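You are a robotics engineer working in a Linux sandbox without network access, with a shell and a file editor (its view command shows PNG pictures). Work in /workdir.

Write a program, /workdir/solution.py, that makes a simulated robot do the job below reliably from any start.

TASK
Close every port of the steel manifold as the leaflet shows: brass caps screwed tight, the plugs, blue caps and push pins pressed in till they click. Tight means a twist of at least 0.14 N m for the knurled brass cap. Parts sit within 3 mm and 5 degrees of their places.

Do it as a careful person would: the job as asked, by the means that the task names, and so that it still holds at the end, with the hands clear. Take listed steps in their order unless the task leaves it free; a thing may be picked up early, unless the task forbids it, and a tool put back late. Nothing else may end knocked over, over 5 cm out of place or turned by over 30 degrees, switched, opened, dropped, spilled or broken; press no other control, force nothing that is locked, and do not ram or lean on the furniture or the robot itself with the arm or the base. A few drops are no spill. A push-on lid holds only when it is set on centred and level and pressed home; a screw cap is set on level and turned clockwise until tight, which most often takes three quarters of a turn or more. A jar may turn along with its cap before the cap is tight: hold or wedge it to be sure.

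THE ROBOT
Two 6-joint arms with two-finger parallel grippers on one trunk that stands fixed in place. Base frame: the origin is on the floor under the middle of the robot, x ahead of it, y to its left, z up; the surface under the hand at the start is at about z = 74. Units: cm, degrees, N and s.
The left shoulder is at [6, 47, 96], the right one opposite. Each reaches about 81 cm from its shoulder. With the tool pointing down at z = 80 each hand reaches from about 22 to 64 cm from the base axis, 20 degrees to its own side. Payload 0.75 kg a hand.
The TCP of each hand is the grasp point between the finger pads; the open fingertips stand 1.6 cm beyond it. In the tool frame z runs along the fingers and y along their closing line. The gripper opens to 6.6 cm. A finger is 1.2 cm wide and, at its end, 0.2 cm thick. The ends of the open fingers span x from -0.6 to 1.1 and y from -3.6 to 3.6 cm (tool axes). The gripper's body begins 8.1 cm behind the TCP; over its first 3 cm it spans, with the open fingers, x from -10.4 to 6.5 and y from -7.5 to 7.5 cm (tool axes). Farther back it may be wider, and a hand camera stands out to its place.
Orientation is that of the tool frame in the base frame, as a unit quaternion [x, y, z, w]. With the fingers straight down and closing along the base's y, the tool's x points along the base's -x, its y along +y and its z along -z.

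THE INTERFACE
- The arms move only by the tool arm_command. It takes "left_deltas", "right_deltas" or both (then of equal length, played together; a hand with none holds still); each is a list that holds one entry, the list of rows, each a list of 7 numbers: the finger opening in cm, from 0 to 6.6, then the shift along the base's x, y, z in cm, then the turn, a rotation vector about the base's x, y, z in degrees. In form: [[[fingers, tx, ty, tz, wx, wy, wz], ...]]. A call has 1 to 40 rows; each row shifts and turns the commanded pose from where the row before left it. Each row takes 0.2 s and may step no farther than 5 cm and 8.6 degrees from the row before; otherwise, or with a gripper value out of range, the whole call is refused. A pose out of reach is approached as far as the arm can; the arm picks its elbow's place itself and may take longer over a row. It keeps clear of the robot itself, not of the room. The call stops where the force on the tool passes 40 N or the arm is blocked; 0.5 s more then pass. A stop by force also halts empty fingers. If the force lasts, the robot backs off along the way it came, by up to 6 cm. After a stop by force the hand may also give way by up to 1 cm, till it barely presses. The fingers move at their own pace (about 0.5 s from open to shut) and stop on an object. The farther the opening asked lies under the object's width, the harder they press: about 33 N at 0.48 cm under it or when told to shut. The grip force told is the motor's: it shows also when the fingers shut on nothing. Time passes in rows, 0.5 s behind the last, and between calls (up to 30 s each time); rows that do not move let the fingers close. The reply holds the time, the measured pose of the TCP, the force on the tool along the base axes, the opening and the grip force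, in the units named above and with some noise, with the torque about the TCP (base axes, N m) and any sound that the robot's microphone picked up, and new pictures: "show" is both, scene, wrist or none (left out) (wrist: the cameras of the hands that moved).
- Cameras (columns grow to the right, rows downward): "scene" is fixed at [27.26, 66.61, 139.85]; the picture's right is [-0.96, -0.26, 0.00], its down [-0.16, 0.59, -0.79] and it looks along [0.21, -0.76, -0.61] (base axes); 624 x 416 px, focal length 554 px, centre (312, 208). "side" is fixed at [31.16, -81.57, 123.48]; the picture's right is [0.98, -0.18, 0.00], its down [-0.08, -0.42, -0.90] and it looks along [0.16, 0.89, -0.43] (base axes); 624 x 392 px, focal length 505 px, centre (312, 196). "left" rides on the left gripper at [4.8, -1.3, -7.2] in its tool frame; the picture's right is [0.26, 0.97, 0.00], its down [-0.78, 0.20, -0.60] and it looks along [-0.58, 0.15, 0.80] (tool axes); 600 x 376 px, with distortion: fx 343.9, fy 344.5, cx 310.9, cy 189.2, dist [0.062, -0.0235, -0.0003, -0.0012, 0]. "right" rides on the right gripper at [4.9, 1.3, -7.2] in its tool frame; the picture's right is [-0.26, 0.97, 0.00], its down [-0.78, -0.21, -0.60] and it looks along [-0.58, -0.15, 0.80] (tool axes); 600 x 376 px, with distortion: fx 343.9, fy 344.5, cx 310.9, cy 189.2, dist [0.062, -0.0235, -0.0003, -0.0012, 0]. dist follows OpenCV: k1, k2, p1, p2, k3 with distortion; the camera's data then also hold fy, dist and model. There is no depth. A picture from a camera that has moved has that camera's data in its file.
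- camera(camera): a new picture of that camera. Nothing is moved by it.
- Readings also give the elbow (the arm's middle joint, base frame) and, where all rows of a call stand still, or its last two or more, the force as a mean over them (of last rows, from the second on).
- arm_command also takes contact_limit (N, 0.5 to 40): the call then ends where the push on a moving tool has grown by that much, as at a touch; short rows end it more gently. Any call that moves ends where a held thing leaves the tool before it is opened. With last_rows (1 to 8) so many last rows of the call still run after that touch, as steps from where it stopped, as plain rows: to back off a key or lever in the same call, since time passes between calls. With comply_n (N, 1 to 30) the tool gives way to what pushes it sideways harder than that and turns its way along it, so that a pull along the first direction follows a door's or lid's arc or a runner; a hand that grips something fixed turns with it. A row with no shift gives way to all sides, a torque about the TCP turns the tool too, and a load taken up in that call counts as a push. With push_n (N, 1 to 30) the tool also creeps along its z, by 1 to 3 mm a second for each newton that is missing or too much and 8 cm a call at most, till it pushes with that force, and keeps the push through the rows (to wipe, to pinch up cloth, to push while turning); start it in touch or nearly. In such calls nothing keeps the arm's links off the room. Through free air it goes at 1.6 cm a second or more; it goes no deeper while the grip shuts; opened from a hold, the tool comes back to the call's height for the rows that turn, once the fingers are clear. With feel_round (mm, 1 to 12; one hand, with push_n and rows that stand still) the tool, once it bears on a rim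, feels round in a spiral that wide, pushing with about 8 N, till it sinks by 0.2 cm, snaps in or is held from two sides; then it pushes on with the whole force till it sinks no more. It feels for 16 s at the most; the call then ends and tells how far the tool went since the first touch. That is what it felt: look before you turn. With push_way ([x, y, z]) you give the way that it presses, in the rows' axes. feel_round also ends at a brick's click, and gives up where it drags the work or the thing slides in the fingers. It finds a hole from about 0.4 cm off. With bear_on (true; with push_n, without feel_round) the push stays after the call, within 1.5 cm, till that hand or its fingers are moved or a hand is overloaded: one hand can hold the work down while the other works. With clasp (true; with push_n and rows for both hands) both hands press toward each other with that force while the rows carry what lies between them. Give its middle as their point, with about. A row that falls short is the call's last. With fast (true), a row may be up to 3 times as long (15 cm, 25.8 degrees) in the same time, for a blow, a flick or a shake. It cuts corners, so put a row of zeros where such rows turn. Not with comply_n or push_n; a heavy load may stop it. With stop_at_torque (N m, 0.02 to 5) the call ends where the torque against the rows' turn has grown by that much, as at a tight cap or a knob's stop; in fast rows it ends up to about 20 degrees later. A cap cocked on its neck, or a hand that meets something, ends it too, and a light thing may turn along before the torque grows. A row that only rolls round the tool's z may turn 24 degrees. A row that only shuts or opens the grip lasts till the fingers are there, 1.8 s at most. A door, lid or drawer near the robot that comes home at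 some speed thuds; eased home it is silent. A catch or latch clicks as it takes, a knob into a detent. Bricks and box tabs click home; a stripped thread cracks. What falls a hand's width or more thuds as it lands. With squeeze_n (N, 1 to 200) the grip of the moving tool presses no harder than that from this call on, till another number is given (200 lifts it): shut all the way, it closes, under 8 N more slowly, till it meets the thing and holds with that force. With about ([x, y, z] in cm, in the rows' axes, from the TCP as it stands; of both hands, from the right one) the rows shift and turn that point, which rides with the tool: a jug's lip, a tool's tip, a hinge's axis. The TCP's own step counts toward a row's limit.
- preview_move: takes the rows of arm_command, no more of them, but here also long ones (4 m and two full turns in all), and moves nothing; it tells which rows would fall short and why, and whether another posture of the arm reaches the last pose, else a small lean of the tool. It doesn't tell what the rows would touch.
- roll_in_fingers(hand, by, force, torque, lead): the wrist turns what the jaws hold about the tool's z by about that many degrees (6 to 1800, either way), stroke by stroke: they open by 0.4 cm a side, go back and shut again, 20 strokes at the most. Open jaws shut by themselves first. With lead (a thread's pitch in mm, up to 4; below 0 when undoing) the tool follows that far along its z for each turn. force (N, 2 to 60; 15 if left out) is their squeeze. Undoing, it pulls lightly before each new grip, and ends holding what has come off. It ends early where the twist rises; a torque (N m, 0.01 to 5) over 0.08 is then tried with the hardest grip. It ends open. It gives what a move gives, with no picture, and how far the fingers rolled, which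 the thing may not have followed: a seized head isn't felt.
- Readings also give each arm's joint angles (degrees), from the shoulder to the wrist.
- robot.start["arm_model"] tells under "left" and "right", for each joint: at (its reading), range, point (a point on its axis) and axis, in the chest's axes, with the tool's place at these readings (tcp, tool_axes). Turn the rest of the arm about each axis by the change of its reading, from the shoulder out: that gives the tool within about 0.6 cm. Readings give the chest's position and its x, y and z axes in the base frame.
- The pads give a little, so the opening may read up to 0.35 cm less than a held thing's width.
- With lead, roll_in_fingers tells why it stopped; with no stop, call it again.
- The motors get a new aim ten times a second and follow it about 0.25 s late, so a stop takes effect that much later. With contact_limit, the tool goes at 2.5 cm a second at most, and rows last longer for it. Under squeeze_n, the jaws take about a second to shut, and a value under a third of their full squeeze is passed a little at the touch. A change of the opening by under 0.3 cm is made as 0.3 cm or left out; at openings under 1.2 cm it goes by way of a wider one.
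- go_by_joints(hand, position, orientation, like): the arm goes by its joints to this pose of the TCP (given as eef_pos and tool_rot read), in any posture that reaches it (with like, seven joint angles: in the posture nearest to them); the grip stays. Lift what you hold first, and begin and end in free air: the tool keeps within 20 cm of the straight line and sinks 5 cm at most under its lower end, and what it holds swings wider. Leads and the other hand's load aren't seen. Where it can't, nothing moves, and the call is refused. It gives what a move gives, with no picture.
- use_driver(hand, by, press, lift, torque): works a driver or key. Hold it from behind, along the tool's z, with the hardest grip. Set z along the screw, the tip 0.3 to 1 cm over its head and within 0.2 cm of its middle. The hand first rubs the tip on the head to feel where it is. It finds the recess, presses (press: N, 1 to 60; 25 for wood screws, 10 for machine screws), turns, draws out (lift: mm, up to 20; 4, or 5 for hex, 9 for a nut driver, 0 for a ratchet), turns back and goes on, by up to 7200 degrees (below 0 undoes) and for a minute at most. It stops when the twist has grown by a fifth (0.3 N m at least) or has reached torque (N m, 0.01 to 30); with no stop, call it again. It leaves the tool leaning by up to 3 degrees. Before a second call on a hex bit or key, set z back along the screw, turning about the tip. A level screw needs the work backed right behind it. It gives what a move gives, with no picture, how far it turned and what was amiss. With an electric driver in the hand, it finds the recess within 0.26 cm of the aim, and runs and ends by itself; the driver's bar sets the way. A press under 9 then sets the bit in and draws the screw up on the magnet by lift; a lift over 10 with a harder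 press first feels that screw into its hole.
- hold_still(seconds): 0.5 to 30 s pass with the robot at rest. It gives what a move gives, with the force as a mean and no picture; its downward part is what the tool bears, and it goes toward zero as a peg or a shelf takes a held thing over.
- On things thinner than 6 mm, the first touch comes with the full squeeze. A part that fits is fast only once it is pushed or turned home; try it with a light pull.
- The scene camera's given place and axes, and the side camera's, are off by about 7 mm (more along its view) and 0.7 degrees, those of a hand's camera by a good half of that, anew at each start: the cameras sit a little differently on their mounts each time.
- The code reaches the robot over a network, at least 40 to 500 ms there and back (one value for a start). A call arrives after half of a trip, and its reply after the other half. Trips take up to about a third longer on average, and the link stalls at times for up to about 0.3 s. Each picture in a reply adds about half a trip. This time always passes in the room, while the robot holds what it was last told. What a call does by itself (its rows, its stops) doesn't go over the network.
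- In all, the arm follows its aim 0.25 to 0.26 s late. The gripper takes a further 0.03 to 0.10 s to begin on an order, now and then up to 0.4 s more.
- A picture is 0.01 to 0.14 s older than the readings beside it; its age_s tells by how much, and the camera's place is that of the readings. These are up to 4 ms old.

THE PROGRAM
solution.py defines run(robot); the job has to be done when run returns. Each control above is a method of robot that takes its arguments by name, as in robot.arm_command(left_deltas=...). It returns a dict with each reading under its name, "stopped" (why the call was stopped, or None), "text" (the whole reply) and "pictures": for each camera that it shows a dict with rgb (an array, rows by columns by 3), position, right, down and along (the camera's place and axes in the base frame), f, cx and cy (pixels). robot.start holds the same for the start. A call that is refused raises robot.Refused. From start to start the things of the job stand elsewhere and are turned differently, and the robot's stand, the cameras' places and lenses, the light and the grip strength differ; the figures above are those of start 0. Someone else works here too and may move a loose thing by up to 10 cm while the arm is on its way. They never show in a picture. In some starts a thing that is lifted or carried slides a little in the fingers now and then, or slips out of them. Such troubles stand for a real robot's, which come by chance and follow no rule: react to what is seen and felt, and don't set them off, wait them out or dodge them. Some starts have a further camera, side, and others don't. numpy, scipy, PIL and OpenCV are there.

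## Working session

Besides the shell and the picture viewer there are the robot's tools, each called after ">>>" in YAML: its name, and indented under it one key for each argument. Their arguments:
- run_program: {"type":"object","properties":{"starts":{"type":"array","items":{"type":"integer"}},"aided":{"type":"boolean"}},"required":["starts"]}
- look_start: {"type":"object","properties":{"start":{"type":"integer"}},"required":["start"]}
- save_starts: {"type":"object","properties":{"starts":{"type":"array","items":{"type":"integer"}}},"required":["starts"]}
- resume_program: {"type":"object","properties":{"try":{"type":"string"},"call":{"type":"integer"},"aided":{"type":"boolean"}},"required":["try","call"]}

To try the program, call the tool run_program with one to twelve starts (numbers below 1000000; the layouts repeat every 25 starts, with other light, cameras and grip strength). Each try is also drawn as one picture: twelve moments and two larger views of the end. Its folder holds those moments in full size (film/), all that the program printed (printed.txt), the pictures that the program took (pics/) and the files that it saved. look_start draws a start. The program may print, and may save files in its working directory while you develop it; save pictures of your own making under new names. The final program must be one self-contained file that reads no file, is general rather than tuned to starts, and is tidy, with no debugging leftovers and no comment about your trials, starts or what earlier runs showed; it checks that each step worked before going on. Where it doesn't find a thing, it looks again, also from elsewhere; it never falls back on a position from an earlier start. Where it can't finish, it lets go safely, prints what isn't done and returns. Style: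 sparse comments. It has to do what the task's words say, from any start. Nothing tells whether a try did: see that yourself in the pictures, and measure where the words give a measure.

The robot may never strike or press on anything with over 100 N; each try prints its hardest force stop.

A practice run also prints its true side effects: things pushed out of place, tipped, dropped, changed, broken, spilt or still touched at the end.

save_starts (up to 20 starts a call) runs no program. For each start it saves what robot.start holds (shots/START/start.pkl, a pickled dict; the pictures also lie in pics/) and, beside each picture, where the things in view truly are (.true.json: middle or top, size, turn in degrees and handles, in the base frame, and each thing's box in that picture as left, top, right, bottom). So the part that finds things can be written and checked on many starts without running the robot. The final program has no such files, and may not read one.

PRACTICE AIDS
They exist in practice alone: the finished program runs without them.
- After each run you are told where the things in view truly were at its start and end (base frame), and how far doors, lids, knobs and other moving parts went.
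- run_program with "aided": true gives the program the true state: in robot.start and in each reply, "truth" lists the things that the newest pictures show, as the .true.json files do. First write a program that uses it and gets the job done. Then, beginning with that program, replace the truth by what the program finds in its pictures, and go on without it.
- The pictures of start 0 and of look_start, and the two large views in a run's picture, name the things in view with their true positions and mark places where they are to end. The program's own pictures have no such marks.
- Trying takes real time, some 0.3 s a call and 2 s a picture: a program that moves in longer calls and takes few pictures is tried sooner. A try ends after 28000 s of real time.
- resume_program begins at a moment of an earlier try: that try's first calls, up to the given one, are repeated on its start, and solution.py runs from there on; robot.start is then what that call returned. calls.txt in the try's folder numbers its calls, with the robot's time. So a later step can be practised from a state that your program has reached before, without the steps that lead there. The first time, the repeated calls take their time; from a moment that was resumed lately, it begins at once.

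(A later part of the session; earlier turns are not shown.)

```bash
cd /workdir && cat dev/p5.py
```

```text
# ---------------------------------------------------------------- the job

# For the left arm, mirrored for the right: (place from the manifold's middle, tilt, swing).
CALIBRATION_POSES = (((-12, 8, 15), 0, 0), ((-8, 4, 13), 15, 0), ((-6, 2, 10), 15, 20), ((-3, 3, 7), 22, 0),
                     ((-4, 10, 8), 32, -10), ((-3, 3, 6), 40, -15))
# For the left arm, mirrored for the right: (place, heading, tilt).
SURVEY_POSES = (((44, 32, 100), -5, -10), ((50, 20, 99), -35, -5), ((28, 18, 100), -25, -5), ((26, 7, 100), -15, -5),
                ((26, 34, 100), -10, -5))
SURVEY_SHIFTS = ((0, 0, 0), (6, -5, -3), (1, 7, 2))
PARKED = (32, 40, 100)
# Aims round a port: away from the shoulder, and sideways.
SEARCH = ((0, 0), (-0.2, 0), (0.2, 0), (0, 0.2), (0, -0.2), (-0.45, 0), (0.45, 0))
# The open fingers' way back round a cap: (share of the swing, lift).
BACKSTROKE = ((-1, 0.5), (-0.5, 0.8), (0, 1), (0.5, 1), (1.1, 1))
PITCH = 0.21
TIGHT = 0.15
ATTEMPTS = 16


class Job:
    def __init__(self, robot):
        self.robot = robot
        self.calibration = Calibration()
        self.arms = [Arm(robot, hand, self.calibration) for hand in HANDS]
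        self.bench = Bench(self.calibration, self.arms)
        self.borrowed = None

    # ------------------------------------------------------------ getting about

    def travel(self, arm, p, R):
        """Takes the tool to a pose, over whatever stands in the way, with the other arm parked."""
        for other in self.arms:
            if other is not arm:
                self.park(other)
        self.fly(arm, p, R)

    def park(self, arm):
        p = vec(*PARKED) * arm.mirror
        if norm(arm.pose()[0] - p) > 5:
            self.fly(arm, p, lean(arm.chain.way_to(p), 0))

    def fly(self, arm, p, R):
        bench, start = self.bench, arm.pose()
        unknown = bench.table + (7.5 if COVER in bench.lost else 2.6)
        obstacles = Obstacles(unknown, bench.slab() + bench.fittings() + bench.others())
        load = arm.held.bodies() if arm.held else []
        points = np.concatenate([gripper_points(arm.hand, round(arm.width, 1))] + load)
        for level in np.arange(min(start[0][2], p[2]), 112, 1.0):
            ends = [(vec(*t[:2], max(t[2], level)), turned) for t, turned in (start, (p, R))]
            a, b = (arm.chain.joints(*end) for end in ends)
            poses = [arm.chain.pose(q) for q in np.linspace(a, b, int(np.abs(b - a).max() / 4) + 2)]
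            if all(obstacles.room(points, *pose).min() > 1.2 for pose in poses):
                break
        if ends[0][0][2] > start[0][2] + 0.2:
            arm.move(ends[0], step=1.5)
        arm.move(*poses[1:], step=4.0)
        if ends[1][0][2] > p[2] + 0.2:
            arm.move((p, R), step=1.5)

    # ------------------------------------------------------------ looking

    def find_manifold(self):
        views = [View(picture) for picture in self.robot.start["pictures"].values()]
        _, middle, yaw, _ = search_manifold(views, vec(50, 0, 74 + THICKNESS), 19, range(-30, 31, 5), cell=0.5)
        self.calibration.x[:4] = np.r_[middle, yaw]
        for arm in self.arms:
            TAG[0] = 'calibrate'
            arm.grip(6.6)
            if not any(self.calibrate(arm, vec(*shift)) for shift in ((0, 0, 0), (-4, 4, 3), (-4, -6, 3))):
                raise Trouble(f"the {arm.hand} camera does not find the manifold")
            for view in self.survey(arm):
                self.bench.note(view)
        say(1, 'manifold', self.calibration.x[:4])

    def calibrate(self, arm, shift):
        """Looks at the manifold from several sides, to learn where the arm truly is."""
        calibration, seen = self.calibration, 0
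        for place, tilt, swing in CALIBRATION_POSES:
            t, M = calibration.manifold()
            p = t + (place + shift) * arm.mirror
            R = lean(arm.chain.way_to(p) + swing * arm.mirror[1], tilt)
            p -= unit(p - arm.chain.shoulder) * max(arm.chain.wrist_distance(p, R) - 58, 0)
            self.travel(arm, p, R)
            if not seen and not arm.find_mount():
                continue
            view, guesses = arm.look(), [None]
            if not seen:
                _, middle, yaw, scale = search_manifold([view], t, 9, calibration.x[3] + np.arange(-12, 13, 2),
                                                        (0.9, 0.95, 1, 1.05, 1.1))
                middle = view.t + (middle - view.t) / scale
                guesses = [np.r_[M.T @ (middle - t) + (x, y, 0), 0, 0, yaw - calibration.x[3]]
                           for x in (0, -1, 1) for y in (0, -1, 1)]
            seen += calibration.observe(arm, view.behind(self.bench.fittings()) if seen else view,
                                        (14, 10, 6, 4, 3, 2), guesses, 0.68)
        return seen >= 4

    def look_from(self, arm, pose):
        arm.opening = 6.6
        self.travel(arm, *pose)
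        return arm.look()

    def survey(self, arm, shift=(0, 0, 0)):
        """Yields views of one side of the bench."""
        for place, way, tilt in SURVEY_POSES:
            TAG[0] = 'survey'
            yield self.look_from(arm, ((vec(*place) + shift) * arm.mirror, lean(way * arm.mirror[1], tilt)))

    def look_at(self, arms, point, *wishes):
        """A view of a place on the bench, or None if no arm can take one."""
        TAG[0] = 'inspect'
        target = next((part for part in self.bench.loose if norm(part.middle - point) < 0.1), None)
        obstacles = self.bench.obstacles(target)
        for arm in arms:
            for _, pose in sights(arm, point, obstacles, *wishes):
                return self.look_from(arm, pose)
        return None

    def inspect(self, arm, part):
        """Gives a standing part as a fresh look shows it, if it is still there."""
        bench, view = self.bench, self.look_at([arm], part.middle)
        if view:
            bench.note(view)
        part = next((new for new in bench.loose if new.kind is part.kind and norm(new.t - part.t) < 1.2), None)
        if part and view and part.kind is PIN:
            seen, fit = fit_part(bench.clear_view(view, part), part, (0.5, 0.5, 0.02), (0.01,) * 3, (8, 5, 3, 2))
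            say(1, 'pin', fit.hits, fit.share, fit.x[:3], true(arm, seen))
            if fit.share > 0.6:
                part.t = seen.t
        return part

    def examine(self, arms, kind, point):
        """Looks at a stray from three sides; gives it as a part of that kind, and how well that fits."""
        bench, looks = self.bench, []
        for tilt, offset in ((-10, 0), (15, -50), (15, 50), (0, -25), (0, 25)):
            view = self.look_at(arms, point, tilt, offset, 20) if len(looks) < 3 else None
            near = [stray for stray in bench.strays(view, kind) if norm(stray[0] - point) < 5] if view else []
            if near:
                point, *look = max(near, key=lambda stray: stray[2].sum())
                looks.append(look)
        if len(looks) < 2:
            return None, 0.0
        part, score = pose_of(kind, looks, bench.floors(crossing(looks)))
        say(1, 'examined', kind.name, len(looks), score, part.t, part.tilt, heading(part.R[:, 2]), true(arms[0], part))
        return part, score

    def search(self, kind, point=None, shift=(0, 0, 0)):
        """Looks for a part that is not known: round a point, if one is given, then all over the bench."""
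        bench, tried, best = self.bench, [], (None, 0.5)

        def by_reach(place):
            return sorted(self.arms, key=lambda arm: norm(place - arm.chain.shoulder))

        def views():
            for wishes in () if point is None else ((-10, 0, 28), (0, -45, 32), (0, 45, 32)):
                yield self.look_at(by_reach(point), point, *wishes)
            for arm in self.arms if point is None else by_reach(point):
                yield from self.survey(arm, shift)

        for view in filter(None, views()):
            known = sum(part.kind is kind for part in bench.loose)
            bench.note(view)
            if sum(part.kind is kind for part in bench.loose) > known:
                return
            for place in [stray[0] for stray in bench.strays(view, kind) if bench.lacks(kind)]:
                if best[1] < 0.7 and all(norm(place - other) > 2.5 for other in tried):
                    tried.append(place)
                    best = max(best, self.examine(by_reach(place), kind, place), key=lambda pair: pair[1])
            if best[1] >= 0.7:
                break
        if best[0]:
            say(0, 'found', best[1], best[0].t.round(), round(best[0].tilt))
            bench.loose[best[0]] = best[1]
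            bench.lost.discard(kind)

    def watch(self, arm, port=None):
        """Looks where the held part sits in the fingers and, near a port, where the manifold is."""
        self.feel(arm)
        view, (p, R) = arm.look(), arm.pose()
        askew = 0.3 + 25 * abs(arm.grasp.R[1, 2])
        for leeway, reaches in ((1, (6, 4, 3, 2)), (2.5, (20, 12, 6, 3, 2))):
            seen, fit = fit_part(view, arm.held.carried(p, R), leeway * vec(0.15, 0.03, 0.15),
                                 leeway * vec(askew, 4, askew), reaches, R)
            if fit.share > 0.6 and fit.hits > 20:
                arm.held = seen.within(p, R)
                break
        say(1, 'held', leeway, fit.hits, fit.share, fit.x, 'at', seen.t, true(arm, seen))
        if port:
            view = view.behind(self.bench.fittings() + arm.held.carried(p, R).bodies())
            self.calibration.observe(arm, view, (6, 4, 3, 2))

    @staticmethod
    def feel(arm):
        if not arm.holds():
            raise Trouble(f"the {arm.held.kind.name} does not sit in the fingers")

    # ------------------------------------------------------------ handling

    @staticmethod
    def stance(arm, held, part, obstacles, opening, swing=0.0):
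        R = best_stance(arm, held, part, obstacles, opening, swing, 0.02)[1]
        if R is None:
            raise Trouble(f"the {arm.hand} arm has no room for the {part.kind.name}")
        return R

    def pick(self, arm, grasp, part, insist):
        """Takes a part up, guided by its outline; insist grips even where the outline does not fit."""
        bench, kind = self.bench, part.kind
        TAG[0] = 'pick ' + kind.name
        seen, leeway = Part(kind, part.t, self.stance(arm, grasp, part, bench.obstacles(part), grasp.opening)), 0.5
        arm.opening, yaw = grasp.opening, 10 if kind.oblong or 5 < part.tilt < 175 else 0.01
        slant = 0.25 if np.ptp(kind.points @ part.R[2]) > 3.5 else 1.0
        self.travel(arm, *arm.above(*tool_for(grasp, seen.t, seen.R), 5, slant))
        for height in (3.2, 1.7, 0.7, 0):
            arm.sink(*tool_for(grasp, seen.t, seen.R), [height], slant)
            view = bench.clear_view(arm.look(), part)
            if height > 2 and not view.shows(view.project(seen.bodies()[-1])).all():
                continue
            shift, twist = (leeway, leeway, 0.06 if part.tilt < 5 else 0.005), (0.01, 0.01, yaw * leeway)
            new, fit = fit_part(view, Part(kind, (*seen.t[:2], part.t[2]), seen.R), shift, twist,
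                                (20, 12, 6, 3, 2) if leeway > 0.3 else (8, 5, 3, 2))
            say(1, 'sink', height, fit.hits, fit.share, fit.x, 'at', new.t, true(arm, new))
            if fit.share > (0.5 if leeway > 0.3 else 0.4) and fit.hits >= 15:
                seen, leeway = new, leeway / 2.5
            elif height < 2 and not insist and (leeway > 0.3 or fit.share < 0.2):
                raise Trouble(f"the {kind.name} is not seen where it was")
        arm.held, arm.grasp = pinched(seen.within(*arm.pose()), grasp.pivot), grasp
        arm.shut()
        say(1, 'gripped', arm.width, 'off', arm.held.t - grasp.t, turn_of(arm.held.R @ grasp.R.T))
        if not arm.holds():
            arm.held = None
            arm.grip(grasp.opening)
            raise Trouble(f"the fingers missed the {kind.name}")
        bench.forget(part)
        p, R = arm.pose()
        arm.move((p + 3 * UP, R), step=0.6)
        self.watch(arm)

    def descend(self, arm, place, R, heights, port=None):
        """Takes the held part down to where place() says, as the pictures correct it."""
        for height in heights:
            arm.sink(*tool_for(arm.held, place(), R), [height])
            self.watch(arm, port)
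        arm.sink(*tool_for(arm.held, place(), R), [0])

    @staticmethod
    def let_go(arm):
        """Slackens the grip, lest the pads flick the part away, then opens the fingers and lifts them off."""
        arm.held = None
        for squeeze in (10, 3):
            arm.grip(0.0, squeeze_n=squeeze)
        arm.grip(min(arm.width + 1.1, 6.6))
        p, R = arm.pose()
        arm.move((p + 2.2 * UP, R), step=0.5, squeeze_n=200)

    def set_down(self, arm, there):
        """Sets the held part down and looks how it has come to rest."""
        bench, kind, obstacles = self.bench, there.kind, self.bench.obstacles()
        TAG[0] = 'set down'
        for rise in (0, 0.2, 0.4, 0.8, 1.6):
            spot = there.t + rise * UP
            R = best_stance(arm, arm.held, Part(kind, spot, there.R), obstacles, arm.grasp.width + 1, 0, 0.02)[1]
            if R is not None:
                break
        else:
            raise Trouble(f"the {arm.hand} arm has no room to set the {kind.name} down")
        self.travel(arm, *arm.above(*tool_for(arm.held, spot, R), 4.4))
        self.descend(arm, lambda: spot, R, (2.5, 1, 0.4))
        arm.move(tool_for(arm.held, spot - 0.1 * UP, R), still=2)
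        self.let_go(arm)
        if isinstance(arm.grasp, Clasp) or there.tilt > 5:
            bench.lost.add(kind)
        self.search(kind, there.middle)

    def gap(self, arm, port):
        """How far the held part is from its seat."""
        return arm.held.carried(*arm.pose()).t - self.bench.seat(port).t

    def lower(self, arm, port, R, offset):
        """Lowers the held part toward its seat, till it meets resistance."""
        seat, bottom = self.bench.seat(port).t + offset, 0.5 * (port.kind is BRASS)
        for level in np.linspace(port.depth, bottom, int((port.depth - bottom) / 0.36) + 2)[1:]:
            arm.move(tool_for(arm.held, seat + level * UP, R), still=2)
            say(1, 'lower', level, self.gap(arm, port), arm.sounds)
            if self.gap(arm, port)[2] > level + 0.3:
                break

    def press(self, arm, port, R, offset, forces):
        """Presses ever harder, till the part clicks."""
        p, tool = tool_for(arm.held, self.bench.seat(port).t + offset, R)
        for force in forces:
            if "snap" not in arm.sounds:
                arm.follow([(vec(*p[:2], arm.pose()[0][2] - 0.05), tool)], load=-force * UP, still=3)
                say(1, 'press', force, self.gap(arm, port), arm.sounds, arm.stopped)
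                self.feel(arm)
                if arm.stopped:
                    break

    def enter(self, arm, port, R):
        """Feels for the port round the aim, till the part has sunk onto or into it."""
        bench, kind = self.bench, port.kind
        outward = rz(arm.chain.way_to(bench.seat(port).t))
        self.travel(arm, *arm.above(*tool_for(arm.held, bench.seat(port).t + port.depth * UP, R), 4.4))
        for k, (ahead, aside) in enumerate(SEARCH):
            offset = outward @ vec(ahead, aside, 0)
            self.descend(arm, lambda: bench.seat(port).t + offset + port.depth * UP, R,
                         (1.1, 0.4) if k else (3.2, 2, 1, 0.4), port)
            say(1, 'entry', self.gap(arm, port))
            arm.sounds = ""
            self.lower(arm, port, R, offset)
            self.press(arm, port, R, offset, (2, 5, 8) if kind in (RED, YELLOW) else (2, 5))
            if self.gap(arm, port)[2] < max(port.depth - 0.38, 0.22):
                return
            say(int(k > 0), 'missed', port.name, self.gap(arm, port))
            arm.ease(1.8)
        raise Trouble(f"the {kind.name} does not find its port")

    def screw(self, arm, port, R):
        """Turns the cap home in strokes that swing the leaning tool round its axis; tells whether it took."""
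        seat, grasp, swing, twists, frictions = self.bench.seat(port).t, arm.held, port.swing, [], []
        height = float(np.clip(self.gap(arm, port)[2] - 0.1, 0.4, 0.7))

        def pose(angle, lift=0.0):
            return tool_for(grasp, seat + max(height + lift, 0) * UP, rz(angle) @ R)

        for stroke in range(20):
            if stroke:
                arm.held = None
                arm.grip(BRASS.width + 1.2)
                if stroke > 6:
                    frictions.append(arm.twist(3))
                arm.move(*[pose(swing * share, lift) for share, lift in BACKSTROKE])
                arm.sink(*pose(swing), (0.4, 0))
                arm.shut()
                if abs(arm.width - BRASS.width) > 0.4:
                    raise Trouble("the brass cap has come off")
            arm.follow([pose(swing - angle, -PITCH * angle / 360) for angle in np.arange(5, 2 * swing + 1, 5)],
                       still=2, stop_at_torque=0.35)
            gap = grasp.carried(*arm.pose()).t - seat
            if not stroke and (gap[2] > port.depth - 0.35 or norm(gap[:2]) > 0.45):
                return False
            twists.append(0.35 if arm.stopped else arm.twist(8))
            height = max(height - PITCH * swing / 180, 0)
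            say(1, 'stroke', stroke, twists[-1], gap, arm.stopped)
            if stroke >= 13 and np.median(twists[-4:]) > np.median(twists[:8]) + 0.07:
                tightness = np.median(twists[-4:]) - np.median(frictions)
                say(1, 'twists', ' '.join(str(int(100 * t)) for t in twists), np.array(frictions))
                if tightness >= TIGHT:
                    print(f"The brass cap on {port.name} holds against {tightness:.2f} N m.")
                    return True
        say(0, 'NOT TIGHT', np.array(twists))
        self.bench.doubts.append(f"the brass cap on {port.name} was not felt to be tight")
        return True

    def seated(self, arm, port):
        """Looks whether the part that was let go sits in its place."""
        bench, seat = self.bench, self.bench.seat(port)
        for _ in range(2):
            view = arm.look().behind(bench.slab() + bench.fittings(port))
            seen, fit = fit_part(view, seat, (0.06, 0.06, 0.35), (1, 1, 1), (12, 6, 3, 2))
            say(1, 'SEATED', port.name, fit.hits, fit.share, fit.x[:3], true(arm, seen))
            if fit.share > 0.5 and norm(seen.t - seat.t) < 0.25:
                return True
            p, R = arm.pose()
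            arm.opening = 6.6
            arm.move((p + 2 * UP, R), step=1.0)
            self.calibration.observe(arm, arm.look().behind(bench.fittings() + seat.bodies()), (6, 4, 3, 2))
        return False

    def lies_flat(self, arm):
        """Looks from the front whether the cover lies squarely on the valve face."""
        bench = self.bench
        for offset in (0, 30):
            seat = bench.seat(VALVE_FACE)
            view = self.look_at([arm], seat.middle, 0, offset, 20)
            if view:
                self.calibration.observe(arm, view.behind(bench.fittings() + seat.bodies()), (6, 4, 3, 2))
                arm.locate(view)
                seat = bench.seat(VALVE_FACE)
                seen, fit = fit_cover(view.behind(bench.fittings()), seat)
                say(0, 'FLAT', fit.hits, fit.share, fit.x, true(arm, seen))
                if fit.share > 0.7 and norm(seen.t - seat.t) < 0.28 and seen.tilt < 2.2:
                    return True
        return False

    def fit_into(self, arm, port):
        bench, kind = self.bench, port.kind
        TAG[0] = 'fit ' + port.name
        for attempt in range(3):
            R = self.stance(arm, arm.held, bench.seat(port), bench.obstacles(None, port), kind.width + 1, port.swing)
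            self.enter(arm, port, rz(port.swing) @ R)
            if kind not in (BRASS, COVER):
                self.press(arm, port, R, np.zeros(3), range(8, 28 + 3 * attempt, 3))
            if kind is COVER or (self.screw(arm, port, R) if kind is BRASS else "snap" in arm.sounds):
                break
            say(0, 'again', port.name, self.gap(arm, port))
            arm.ease(2.5)
            self.watch(arm)
        else:
            raise Trouble(f"the {kind.name} does not go home")
        arm.ease(0.05)
        self.let_go(arm)
        if kind is COVER and not self.lies_flat(arm):
            raise Trouble("the cover does not lie flat")
        if kind is not COVER and not self.seated(arm, port):
            say(0, 'NOT SEATED', port.name)
            bench.doubts.append(f"the {kind.name} at {port.name} was not seen to sit in its place")
        bench.closed.append(port)

    def recover(self, arm, part):
        """Frees the fingers after a mishap and looks where the part has got to."""
        bench, p = self.bench, arm.pose()[0]
        say(1, 'recover', arm.hand, p, arm.width)
        bench.forget(part)
        if arm.held and arm.width > 0.4:
            arm.ease(2.5)
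            return self.set_down(arm, bench.rest_for(arm))
        arm.held = None
        arm.grip(min(arm.width + 1.1, 6.6) if arm.opening == 0 else arm.opening)
        arm.ease(3)
        bench.lost.add(part.kind)
        self.search(part.kind, vec(*p[:2], bench.floor_at(p) + 1))

    # ------------------------------------------------------------ the steps

    def look_again(self, kind, shift):
        """Looks afresh for the parts of a kind, when no move will do."""
        bench = self.bench
        fallen = [part for part in bench.loose if part.kind is kind and bench.fallen(part)]
        for part in fallen:
            bench.forget(part)
            bench.lost.add(kind)
            self.search(kind, part.middle, shift)
        if not fallen:
            self.search(HOLDER if kind is PIN and not bench.holder() else kind, None, shift)

    def persist(self, kind, planner, last_step):
        """Carries out the planner's moves, mending what goes wrong, till the last step is done."""
        bench, shifts, mishap, misses = self.bench, list(SURVEY_SHIFTS), None, 0
        for _ in range(ATTEMPTS):
            try:
                if mishap:
                    self.recover(*mishap)
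                plans, mishap = planner(), None
                if not plans:
                    say(0, 'no plan', kind.name, [(p.t, round(p.tilt)) for p in self.bench.loose if p.kind is kind])
                    if not shifts:
                        break
                    self.look_again(kind, shifts.pop(0))
                    continue
                _, arm, grasp, part, there = plans[min(misses ** 2 // 2, len(plans) - 1)]
                say(1, 'PLAN', kind.name, _, arm.hand, np.degrees(np.arccos(-grasp.R[2, 2])), grasp.R[1, 2], part.t, there and (there.t, there.tilt))
                part = part if bench.fallen(part) else self.inspect(arm, part)
                if part is None:
                    continue
                if part.kind is HOLDER and not self.borrowed:
                    self.borrowed = arm, grasp, part
                mishap, misses = (arm, part), misses + 1
                self.pick(arm, grasp, part, misses > 2)
                misses = 0
                if there is None:
                    return last_step(arm)
                self.set_down(arm, there)
                mishap = None
            except Trouble as trouble:
                say(1, 'TROUBLE', str(trouble)[:100])
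                print(f"Trying again, as {trouble}.")
        raise Trouble(f"no {kind.name} could be brought to its place")

    def close(self, port):
        self.persist(port.kind, lambda: self.bench.plans(port), lambda arm: self.fit_into(arm, port))

    def put_back(self):
        """Returns the pins' holder to where it stood, if it was moved."""
        if not self.borrowed:
            return
        arm, grasp, home = self.borrowed

        def planner():
            return [(0, arm, grasp, part, None) for part in self.bench.loose if part.kind is HOLDER]

        self.persist(HOLDER, planner, lambda arm: self.set_down(arm, home))
        self.borrowed = None

    def work(self):
        self.find_manifold()
        say(1, [(p.kind.name, p.t, round(s, 2)) for p, s in self.bench.loose.items()])
        for step in STEPS:
            for port in step:
                self.close(port)
            self.put_back()

    def release(self, arm):
        """Leaves whatever is in the fingers on a free spot of the mat, by feel if not by sight."""
        if arm.held and arm.width > 0.4:
            with suppress(Trouble):
                arm.ease(2.5)
                self.set_down(arm, self.bench.rest_for(arm))
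        if arm.held and arm.width > 0.4:
            part = arm.held.carried(*arm.pose())
            there = resting(part.kind, self.bench.spots(part.kind, None)[0], part.R)
            p, R = tool_for(arm.held, there.t, there.R)
            with suppress(Trouble):
                self.travel(arm, p + 4 * UP, R)
            arm.follow(arm.path([(p, R)], 0.5), contact_limit=20)
        if arm.opening == 0:
            self.let_go(arm)

    def leftovers(self):
        """What is not done."""
        bench = self.bench
        return [f"the {port.kind.name} at {port.name} is not in place" for port in PORTS if port not in bench.closed] \
            + ["the pin holder is not back in its place"] * bool(self.borrowed) + bench.doubts


def run(robot):
    job = Job(robot)
    releases, parkings = ([partial(action, arm) for arm in job.arms] for action in (job.release, job.park))
    for stage in (job.work, *releases, job.put_back, *releases, *parkings):
        try:
            stage()
        except Exception as trouble:
            say(0, 'EXC', '' if isinstance(trouble, Trouble) else traceback.format_exc()[-600:])
            print(f"Stopped: {trouble}")
    leftovers = job.leftovers()
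    print("Not done: " + "; ".join(leftovers) if leftovers else "Every port is closed.")
```

```bash
cd /workdir && cat dev/p2.py
```

```text
# ---------------------------------------------------------------- pictures

def sample(image, uv):
    uv = np.asarray(uv, np.float32)
    flat = uv.reshape(-1, uv.shape[-2], 2)
    out = cv2.remap(image, flat[..., 0], flat[..., 1], cv2.INTER_LINEAR, borderMode=cv2.BORDER_REPLICATE)
    return out.reshape(uv.shape[:-1] + image.shape[2:])


class View:
    """A picture with its lens and its camera's pose (t, R) in the room."""

    def __init__(self, picture):
        self.rgb = np.asarray(picture["rgb"], np.float32)
        self.grey = cv2.cvtColor(self.rgb, cv2.COLOR_RGB2GRAY)
        self.size = vec(*self.grey.shape[::-1])
        self.focal = vec(picture["f"], picture.get("fy", picture["f"]))
        self.centre = vec(picture["cx"], picture["cy"])
        self.dist = np.array(picture.get("dist", np.zeros(5)), float)
        self.t = np.array(picture["position"], float)
        self.R = np.array([picture["right"], picture["down"], picture["along"]], float).T
        self.hidden = np.zeros(self.grey.shape, bool)
        self.screens = []

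    def pixels(self, c):
        depth = np.maximum(c[..., 2], 0.05)
        x, y = c[..., 0] / depth, c[..., 1] / depth
        k1, k2, p1, p2, k3 = self.dist
        r = np.minimum(x * x + y * y, 2.0)
        gain = 1 + r * (k1 + r * (k2 + r * k3))
        xx, yy, xy = np.minimum(x * x, 2), np.minimum(y * y, 2), np.clip(x * y, -1, 1)
        return np.stack([x * gain + 2 * p1 * xy + p2 * (r + 2 * xx),
                         y * gain + p1 * (r + 2 * yy) + 2 * p2 * xy], -1) * self.focal + self.centre

    def local(self, points):
        return (np.asarray(points, float) - self.t) @ self.R

    def project(self, points):
        return self.pixels(self.local(points))

    def on_level(self, uv, z):
        ideal = (np.asarray(uv, float).reshape(-1, 1, 2) - self.centre) / self.focal
        ideal = cv2.undistortPoints(ideal, np.eye(3), self.dist).reshape(-1, 2)
        rays = np.c_[ideal, np.ones(len(ideal))] @ self.R.T
        return self.t + rays * ((z - self.t[2]) / np.minimum(rays[:, 2], -1e-3))[:, None]

    def shows(self, uv, border=3):
        return np.all((uv >= border) & (uv <= self.size - 1 - border), -1)

    def screen(self, hulls, grow=2):
        """Notes convex bodies (camera frame) that hide what lies behind them."""
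        for hull in hulls:
            mask = self.silhouette([hull], grow)
            if mask.any():
                self.hidden = self.hidden | mask
                self.screens = self.screens + [np.unique(ConvexHull(hull).equations.round(6), axis=0)]

    def behind(self, bodies):
        """This view with further screens, given in the room's frame."""
        view = copy(self)
        view.screen([self.local(body) for body in bodies])
        return view

    def sees(self, points, margin=0.07):
        """Which points (camera frame) are in the picture and behind no screen."""
        clear = self.shows(self.pixels(points)) & (points[:, 2] > 1.5)
        for planes in self.screens:
            rate = points @ planes[:, :3].T
            cut = (margin - planes[:, 3]) / np.where(np.abs(rate) < 1e-9, 1e-9, rate)
            enter = np.where(rate < 0, cut, 0).max(1)
            clear &= enter >= np.where(rate >= 0, cut, 1).min(1).clip(max=1)
        return clear

    def silhouette(self, hulls, grow=0):
        """The mask of convex bodies given by their corners in the camera's frame."""
        mask = np.zeros(self.grey.shape, np.uint8)
        for hull in hulls:
            if hull[:, 2].max() > 0.5:
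                uv = np.clip(self.pixels(hull), -8000, 8000) * 8
                cv2.fillConvexPoly(mask, cv2.convexHull(np.rint(uv).astype(np.int32)), 1, cv2.LINE_8, 3)
        return cv2.dilate(mask, np.ones((2 * grow + 1,) * 2, np.uint8)) > 0


def normals(view, points, tangents):
    uv = view.pixels(points)
    along = unit(view.pixels(points + 0.01 * tangents) - uv)
    return uv, along, np.c_[along[:, 1], -along[:, 0]]


def find_edges(view, image, points, tangents, sign, reach, least):
    """Looks across each model edge for the nearest strong step in the image."""
    uv, along, across = normals(view, points, tangents)
    s = np.arange(-reach - 1, reach + 1.01, 0.5)
    line = uv[:, None] + s[None, :, None] * across[:, None]
    profile = sum(sample(image, line + k * along[:, None]) for k in (-1, 0, 1)) / 3
    step = profile[:, 2:] - profile[:, :-2]
    if image.ndim == 3:
        step = np.linalg.norm(step, axis=-1)
    else:
        step = np.where(sign[:, None] == 0, np.abs(step), step * sign[:, None])
    s, rows = s[1:-1], np.arange(len(uv))
    k = np.argmax((step * np.exp(-0.5 * (s / reach) ** 2))[:, 1:-1], 1) + 1
    a, b, c = step[rows, k - 1], step[rows, k], step[rows, k + 1]
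    shift = s[k] + 0.5 * np.clip(0.5 * (a - c) / np.minimum(a - 2 * b + c, -1e-6), -1, 1)
    visible = view.sees(points)
    return visible, visible & (b > least) & (b >= a) & (b >= c), uv + across * shift[:, None], across


class Fit:
    """Fits an outline to a picture.

    outline(x) gives the edges in the thing's frame, place(x) that frame's (t, R) in the camera's.
    x has a prior of zero with the given covariance.
    """

    NOISE = 0.7

    def __init__(self, view, image, outline, place, covariance, reaches, start=None, least=5.0):
        prior = np.linalg.inv(covariance)
        x = np.zeros(len(prior)) if start is None else np.array(start, float)
        self.covariance, self.hits, self.share = covariance, 0, 0.0
        for reach in reaches:
            points, tangents, sign = outline(x)
            if not len(points):
                break
            t, R = place(x)
            visible, found, uv, across = find_edges(view, image, t + points @ R.T, tangents @ R.T, sign, reach, least)

            def misses(y):
                t, R = place(y)
                return np.sum((view.pixels(t + points[found] @ R.T) - uv[found]) * across[found], 1)

            scale = max(0.6, reach / 4)
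            miss, J = slope(misses, x)
            move = np.zeros(len(x))
            for k in range(8):
                weight = 1 / (1 + ((miss + J @ move) / (scale * (3 if k < 2 else 1))) ** 2) / self.NOISE ** 2
                information = prior + J.T @ (J * weight[:, None])
                move = -np.linalg.solve(information, prior @ x + J.T @ (weight * miss))
            x = x + move
            self.covariance = np.linalg.inv(information)
            self.hits = int(np.sum(np.abs(misses(x)) < 1.0))
            self.share = self.hits / max(int(visible.sum()), 1)
        self.x = x


def outline_of(view, bodies, t, R, spacing=3.0):
    """The edges of convex bodies that bound their joint silhouette, given their pose in the camera."""
    rims = []
    for body in bodies:
        uv = view.pixels(t + body @ R.T).astype(np.float32)
        order = cv2.convexHull(uv, returnPoints=False)[:, 0]
        order = np.r_[order, order[0]]
        rims.append((body[order], uv[order]))
    pieces = []
    for points, uv in rims:
        run = np.r_[0, np.cumsum(np.linalg.norm(np.diff(uv, axis=0), axis=1))]
        s = np.arange(0.5, run[-1], max(spacing, run[-1] / 150))
        k = np.searchsorted(run, s) - 1
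        part = ((s - run[k]) / (run[k + 1] - run[k]))[:, None]
        free = np.array([all(other is uv or cv2.pointPolygonTest(other, at, True) < -1.5 for _, other in rims)
                         for at in (uv[k] + part * (uv[k + 1] - uv[k])).tolist()], bool)
        sides = points[k + 1] - points[k]
        pieces.append(((points[k] + part * sides)[free], unit(sides)[free], -1))
    return edge_set(pieces)


def fit_part(view, part, shift, twist, reaches, axes=np.eye(3)):
    """The part as the picture shows it; shift and twist are its leeway along the given axes."""
    kind, middle = part.kind, part.kind.height / 2 * UP
    shank_hidden = kind is PIN and not view.sees(view.local([part.t - part.R[:, 2]]))[0]
    bodies = kind.bodies[1:] if shank_hidden else kind.bodies

    def moved(x):
        R = turn(axes @ x[3:]) @ part.R
        return Part(kind, part.t + axes @ x[:3] + (part.R - R) @ middle, R)

    def place(x):
        seen = moved(x).within(view.t, view.R)
        return seen.t, seen.R

    image, leeway = view.rgb @ kind.tint, np.r_[shift, twist]
    starts = [np.zeros(6)] + [side * leeway * np.eye(6)[k] for k in range(3) if shift[k] > 0.3 for side in (-0.8, 0.8)]
    fit = max((Fit(view, image, lambda x: outline_of(view, bodies, *place(x)), place, np.diag(leeway ** 2), reaches, x)
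               for x in starts), key=lambda fit: fit.hits * fit.share)
    return moved(fit.x), fit


def fit_cover(view, cover):
    """The cover as the picture shows it, where it may lie a little crooked."""
    return fit_part(view, cover, (0.5, 0.5, 0.1), (3, 3, 3), (12, 6, 3, 2))


def greenness(rgb):
    return 3 * (rgb[..., 1] - (rgb[..., 0] + rgb[..., 2]) / 2) / (rgb.sum(-1) + 30)


def steel_map(view):
    """+1 for bare bright grey, -1 for the green mat, else 0."""
    rgb = cv2.GaussianBlur(view.rgb, (0, 0), 1.0)
    green, bright = greenness(rgb), rgb.max(-1)
    greenish = (green > 0.1) & (rgb[..., 1] >= bright)
    if greenish.mean() < 0.01:
        return np.zeros_like(green)
    mat = greenish & (green > 0.45 * np.median(green[greenish]))
    steel = ~mat & (bright > 0.8 * np.median(bright[mat])) & (rgb.min(-1) > 0.72 * bright)
    return (steel.astype(np.float32) - mat) * ~view.hidden


def search_manifold(views, centre, span, yaws, scales=(1.0,), cell=0.25):
    """The best (score, middle, yaw, scale) for a grey slab on the mat, seen from above."""
    axis = np.arange(-span - 16, span + 16, cell)
    grid = centre + np.stack(np.meshgrid(axis, axis, [0.0], indexing="ij"), -1)[:, :, 0]
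    plan = np.zeros(grid.shape[:2], np.float32)
    for view in views:
        uv = view.project(grid)
        plan += sample(steel_map(view), uv) * (view.shows(uv, 0) & (view.local(grid)[..., 2] > 1)) / len(views)
    near = np.arange(-16, 16.01, cell)
    patch = np.stack(np.meshgrid(near, near, [0.0], indexing="ij"), -1)[:, :, 0]
    best = (-np.inf,)
    for yaw in yaws:
        for scale in scales:
            local = np.abs(patch @ rz(yaw)) / scale
            out = np.maximum(local[..., 0] - HALF_DEPTH, local[..., 1] - HALF_LENGTH)
            inner, rim, ring = out < 0, (out < 0) & (out > -1.2), (out >= 0) & (out < 1.2)
            mould = 0.2 * inner / inner.sum() + 0.35 * rim / rim.sum() - 0.45 * ring / ring.sum()
            score = cv2.matchTemplate(plan, mould.astype(np.float32), cv2.TM_CCORR)
            i, j = np.unravel_index(np.argmax(score), score.shape)
            if score[i, j] > best[0]:
                best = (float(score[i, j]), grid[i + len(near) // 2, j + len(near) // 2], float(yaw), scale)
    return best


# ---------------------------------------------------------------- calibration

class Calibration:
    """Kalman filter over the manifold's pose and each arm's errors."""

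    # Per arm: joint offsets, sag, base shift and turn, tool shift and turn, what is left over.
    SPREAD = np.r_[[1.0, 1.0, 1.0, 2.5, 2.0, 2.5], [0.4] * 3, [0.25] * 3, [0.3] * 3, [0.12] * 3, [0.3] * 3,
                   [0.03] * 3, [0.08] * 3]
    LEFT_OVER = slice(21, 27)

    def __init__(self):
        size = len(self.SPREAD)
        self.part = {hand: slice(4 + k * size, 4 + (k + 1) * size) for k, hand in enumerate(HANDS)}
        self.x = np.zeros(4 + 2 * size)
        self.P = np.diag(np.r_[3.0, 3.0, 0.3, 5.0, self.SPREAD, self.SPREAD] ** 2)

    def manifold(self, x=None):
        x = self.x if x is None else x
        return x[:3], rz(x[3])

    def joint_offsets(self, arm):
        return self.x[self.part[arm.hand]][:6]

    def tool(self, arm, q, x=None):
        """Where the tool truly is at the joint readings q."""
        e = (self.x if x is None else x)[self.part[arm.hand]]
        load = arm.chain.levers(q)[:, 2]
        p, R = arm.chain.pose(q + e[:6] + vec(0, e[6] / 0.6, e[7] / 0.35, 0, e[8] / 0.2, 0) * load)
        base = turn(e[12:15])
        p, R = arm.chain.shoulder + base @ (p - arm.chain.shoulder) + e[9:12], base @ R
        return p + R @ e[15:18] + e[21:24], turn(e[24:27]) @ R @ turn(e[18:21])

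    def seen_from(self, arm, x):
        """The manifold's pose in the hand camera's frame."""
        (p, R), (t, M) = self.tool(arm, arm.q, x), self.manifold(x)
        camera = R @ arm.mount[1]
        return camera.T @ (t - p - R @ arm.mount[0]), camera.T @ M

    def forget(self, hand, distance):
        keep = np.exp(-distance / 12.0)
        rows = np.arange(len(self.x))[self.part[hand]][self.LEFT_OVER]
        self.x[rows] *= keep
        self.P[rows] *= keep
        self.P[:, rows] *= keep
        self.P[rows, rows] += (1 - keep ** 2) * self.SPREAD[self.LEFT_OVER] ** 2

    def observe(self, arm, view, reaches, guesses=(None,), least_share=0.5):
        """Fits the manifold in a hand camera's picture and learns from it."""
        t0, R0 = self.seen_from(arm, self.x)

        def place(z):
            return t0 + R0 @ z[:3], R0 @ turn(z[3:])

        def expected(x):
            t, R = self.seen_from(arm, x)
            return np.r_[R0.T @ (t - t0), turn_of(R0.T @ R)]

        H = slope(expected, self.x)[1]
        S = H @ self.P @ H.T
        fit = max((Fit(view, view.grey, lambda z: MANIFOLD_EDGES, place, S, reaches, guess) for guess in guesses),
                  key=lambda fit: fit.hits)
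        say(2, 'manifold fit', fit.hits, round(fit.share, 2), fit.x)
        if fit.hits < 30 or fit.share < least_share:
            return False
        gain = self.P @ H.T @ np.linalg.inv(S)
        for _ in range(3):
            self.x = self.x + gain @ (fit.x - expected(self.x))
        self.P = self.P - gain @ (S - fit.covariance) @ gain.T
        self.P = (self.P + self.P.T) / 2
        return True


# ---------------------------------------------------------------- an arm

class Arm:
    """One arm, moved by its true pose, with its joints' friction allowed for."""

    SLACK = vec(0.25, 0.9, 0.42, 0.05, 0.05, 0.2)
    STIFFNESS = vec(1.8, 4.0, 3.55, 0.6, 1.4, 0.35)

    def __init__(self, robot, hand, calibration):
        self.robot, self.hand, self.calibration = robot, hand, calibration
        self.chain = Chain(robot.start["arm_model"][hand], robot.start["chest position"])
        self.mount = camera_mount(hand)
        self.mirror = vec(1, 1 if hand == "left" else -1, 1)
        self.opening = 6.6
        self.sounds = ""
        self.held = self.grasp = self.q = None
        self.read(robot.start)
        self.aim = self.q - self.sag(self.q)

    def read(self, reply):
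        name = self.hand + "_"
        R = Rotation.from_quat(reply[name + "tool_rot"]).as_matrix()
        p = np.array(reply[name + "eef_pos"], float)
        if self.q is not None:
            before = self.chain.pose(self.q)
            self.calibration.forget(self.hand, norm(p - before[0]) + 0.2 * norm(turn_of(R @ before[1].T)) + 0.1)
        self.q = self.chain.joints(p, R)
        self.width = reply[name + "grip_width"]
        self.torque = np.array(reply[name + "torque"], float)
        self.stopped = reply.get("stopped")
        self.sounds += "".join(line for line in reply["text"].splitlines() if line.startswith("heard"))
        self.reply = reply

    def sag(self, q):
        return -vec(0, 1.85, 1.9, 0, 1.3, 0) * self.chain.levers(q)[:, 2]

    def pose(self):
        return self.calibration.tool(self, self.q)

    def joints_for(self, p, R, rounds=4):
        read_p, read_R = np.array(p, float), R
        for _ in range(rounds):
            q = self.chain.joints(read_p, read_R)
            (own_p, own_R), (true_p, true_R) = self.chain.pose(q), self.calibration.tool(self, q)
            read_p, read_R = own_p + p - true_p, R @ true_R.T @ own_R
        return self.chain.joints(read_p, read_R)

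    def send(self, aims, still=1, **options):
        """Runs the joint aims as rows."""
        rows, (p, R) = [], self.chain.pose(self.aim)
        for aim in aims:
            next_p, next_R = self.chain.pose(aim)
            shift, twist = next_p - p, turn_of(next_R @ R.T)
            count = int(max(norm(shift) / 4.8, norm(twist) / 8.3)) + 1
            rows += [[self.opening, *(shift / count), *(twist / count)]] * count
            p, R, self.aim = next_p, next_R, np.array(aim)
        rows += [[self.opening] + [0.0] * 6] * still
        rows = [[float(value) for value in row] for row in rows]
        while rows:
            now, rows = rows[:40], rows[40:]
            try:
                self.read(self.robot.arm_command(**{self.hand + "_deltas": [now]}, **options))
            except self.robot.Refused as refusal:
                self.stopped = str(refusal)
            if self.stopped:
                self.aim = self.q - self.sag(self.q)
                return False
        return True

    def follow(self, poses, load=None, still=1, **options):
        """Goes through true poses; load is the force that the tool is to put on what it touches."""
        start = q = self.q
        play = np.clip(self.aim + self.sag(q) - q, -self.SLACK, self.SLACK)
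        aims, run = [], np.zeros(6)
        for p, R in poses:
            next_q = self.joints_for(p, R)
            step, q = next_q - q, next_q
            play = np.clip(play + 6 * step, -self.SLACK, self.SLACK)
            run = np.where(run * step > 0, run + step, step)
            push = 0 if load is None else self.chain.levers(q) @ load / self.STIFFNESS
            aims.append(q - self.sag(q) + play + push)
        done = self.send(aims, still, **options)
        if done and load is None:
            rest = self.q - self.sag(self.q)
            dragged = (np.abs(run) > 0.3) & (np.abs(self.q - start) > 0.3)
            self.aim = np.where(dragged, rest + self.SLACK * np.sign(run),
                                np.clip(self.aim, rest - self.SLACK, rest + self.SLACK))
        return done

    def path(self, goals, step=3.0):
        poses, (p, R) = [], self.pose()
        for next_p, next_R in goals:
            twist = turn_of(next_R @ R.T)
            count = int(max(norm(next_p - p) / step, norm(twist) / (2.3 * step))) + 1
            poses += [(p + (next_p - p) * k / count, turn(twist * k / count) @ R) for k in range(1, count + 1)]
            p, R = next_p, next_R
        return poses

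    def move(self, *goals, step=3.0, **options):
        if not self.follow(self.path(goals, step), **options):
            raise Trouble(f"the {self.hand} arm was stopped: {self.stopped}")

    def above(self, p, R, height, slant=1.0):
        """A pose on a slanted way down to (p, R), along which no joint turns round."""
        side = slant * rz(self.chain.way_to(p))[:, 1]
        return p + height * (UP + 0.2 * side), turn(-1.5 * height * side) @ R

    def sink(self, p, R, heights, slant=1.0):
        for height in heights:
            self.move(self.above(p, R, height, slant), step=1.0, still=2)

    def ease(self, rise):
        """Takes the load off the tool and raises it."""
        p, R = self.pose()
        self.move((p, R), still=2)
        self.move((p + rise * UP, R), step=0.5, still=2)

    def twist(self, angle):
        """Rolls the wrist clockwise and gives the torque that this meets."""
        self.send([self.aim + vec(0, 0, 0, 0, 0, angle * k / 3) for k in (1, 2, 3)], still=2)
        return float(-self.torque @ self.pose()[1][:, 2])

    def grip(self, opening, **options):
        self.opening = opening
        self.send([], still=3, **options)

    def shut(self):
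        self.grip(0.0)
        self.send([], still=4)

    def holds(self):
        return self.held is not None and self.grasp.least - 0.45 < self.width < self.grasp.width + 0.3

    def look(self):
        """A fresh picture of the hand camera, with the fingers masked."""
        self.send([], still=1, show="wrist")
        view = View(self.reply["pictures"][self.hand])
        t, R = self.mount
        view.screen([(hull - t) @ R for hull in finger_hulls(self.width)], 4)
        self.locate(view)
        return view

    def locate(self, view):
        p, R = self.pose()
        view.t, view.R = p + R @ self.mount[0], R @ self.mount[1]

    def find_mount(self):
        """Finds the camera's true place on the gripper from the open fingers' outline."""
        view = self.look()
        view.screens = []
        t0, R0 = camera_mount(self.hand)
        edges = points, tangents, sign = finger_edges(self.width)
        across = normals(view, (points - t0) @ R0, tangents @ R0)[2] * sign[:, None]
        axis = np.arange(-1.0, 1.01, 0.09)
        shifts = np.stack(np.meshgrid(axis, axis, 1.4 * axis), -1).reshape(-1, 3)
        uv = view.pixels((points[None] - t0 - shifts[:, None]) @ R0)
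        image = cv2.GaussianBlur(np.log(view.rgb[..., 1] + 20), (0, 0), 1.5)
        contrast = sample(image, uv + 3 * across) - sample(image, uv - 3 * across)
        start = np.r_[shifts[np.argmax(np.clip(contrast, -0.5, 0.5).sum(1))], 0, 0, 0]

        def place(x):
            R = R0 @ turn(x[3:])
            return -R.T @ (t0 + x[:3]), R.T

        fit = Fit(view, np.ascontiguousarray(view.rgb[..., 1]), lambda x: edges, place,
                  np.diag(vec(0.3, 0.3, 0.45, 0.3, 0.3, 0.3) ** 2), (8, 5, 3, 2, 2), start)
        if fit.share > 0.7:
            self.mount = t0 + fit.x[:3], R0 @ turn(fit.x[3:])
        return fit.share > 0.7
```

```bash
cd /workdir && head -5 runs/048_start1033/calls.txt | cut -c1-300; grep -n -i "stop" runs/048_start1033/calls.txt | grep -v stop_at | cut -c1-260 | head -20; cat tmp/sh.py
```

```text
1 1.4 s arm_command
2 5.1 s arm_command
3 8.6 s arm_command
4 9.6 s arm_command
5 10.9 s arm_command
import sys,glob,cv2,numpy as np
sys.path.insert(0,'/workdir/tmp')
from lg import sheet
d=sys.argv[1];cols=int(sys.argv[2]);sc=float(sys.argv[3]);ims=[]
fs=sorted(glob.glob(f'/workdir/runs/{d}/pics/*.png'))
for a in sys.argv[4:]:
    lo,hi=map(int,(a.split('-')*2)[:2])
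    for f in fs:
        n=int(f.split('/')[-1].split('_')[0])
        if lo<=n<=hi:
            im=np.ascontiguousarray(cv2.imread(f)[::-1,::-1]);cv2.putText(im,f.split('/')[-1],(4,16),0,.55,(0,0,255),2);ims.append(im)
sheet(ims,cols,'/workdir/tmp/a.png',sc)
```

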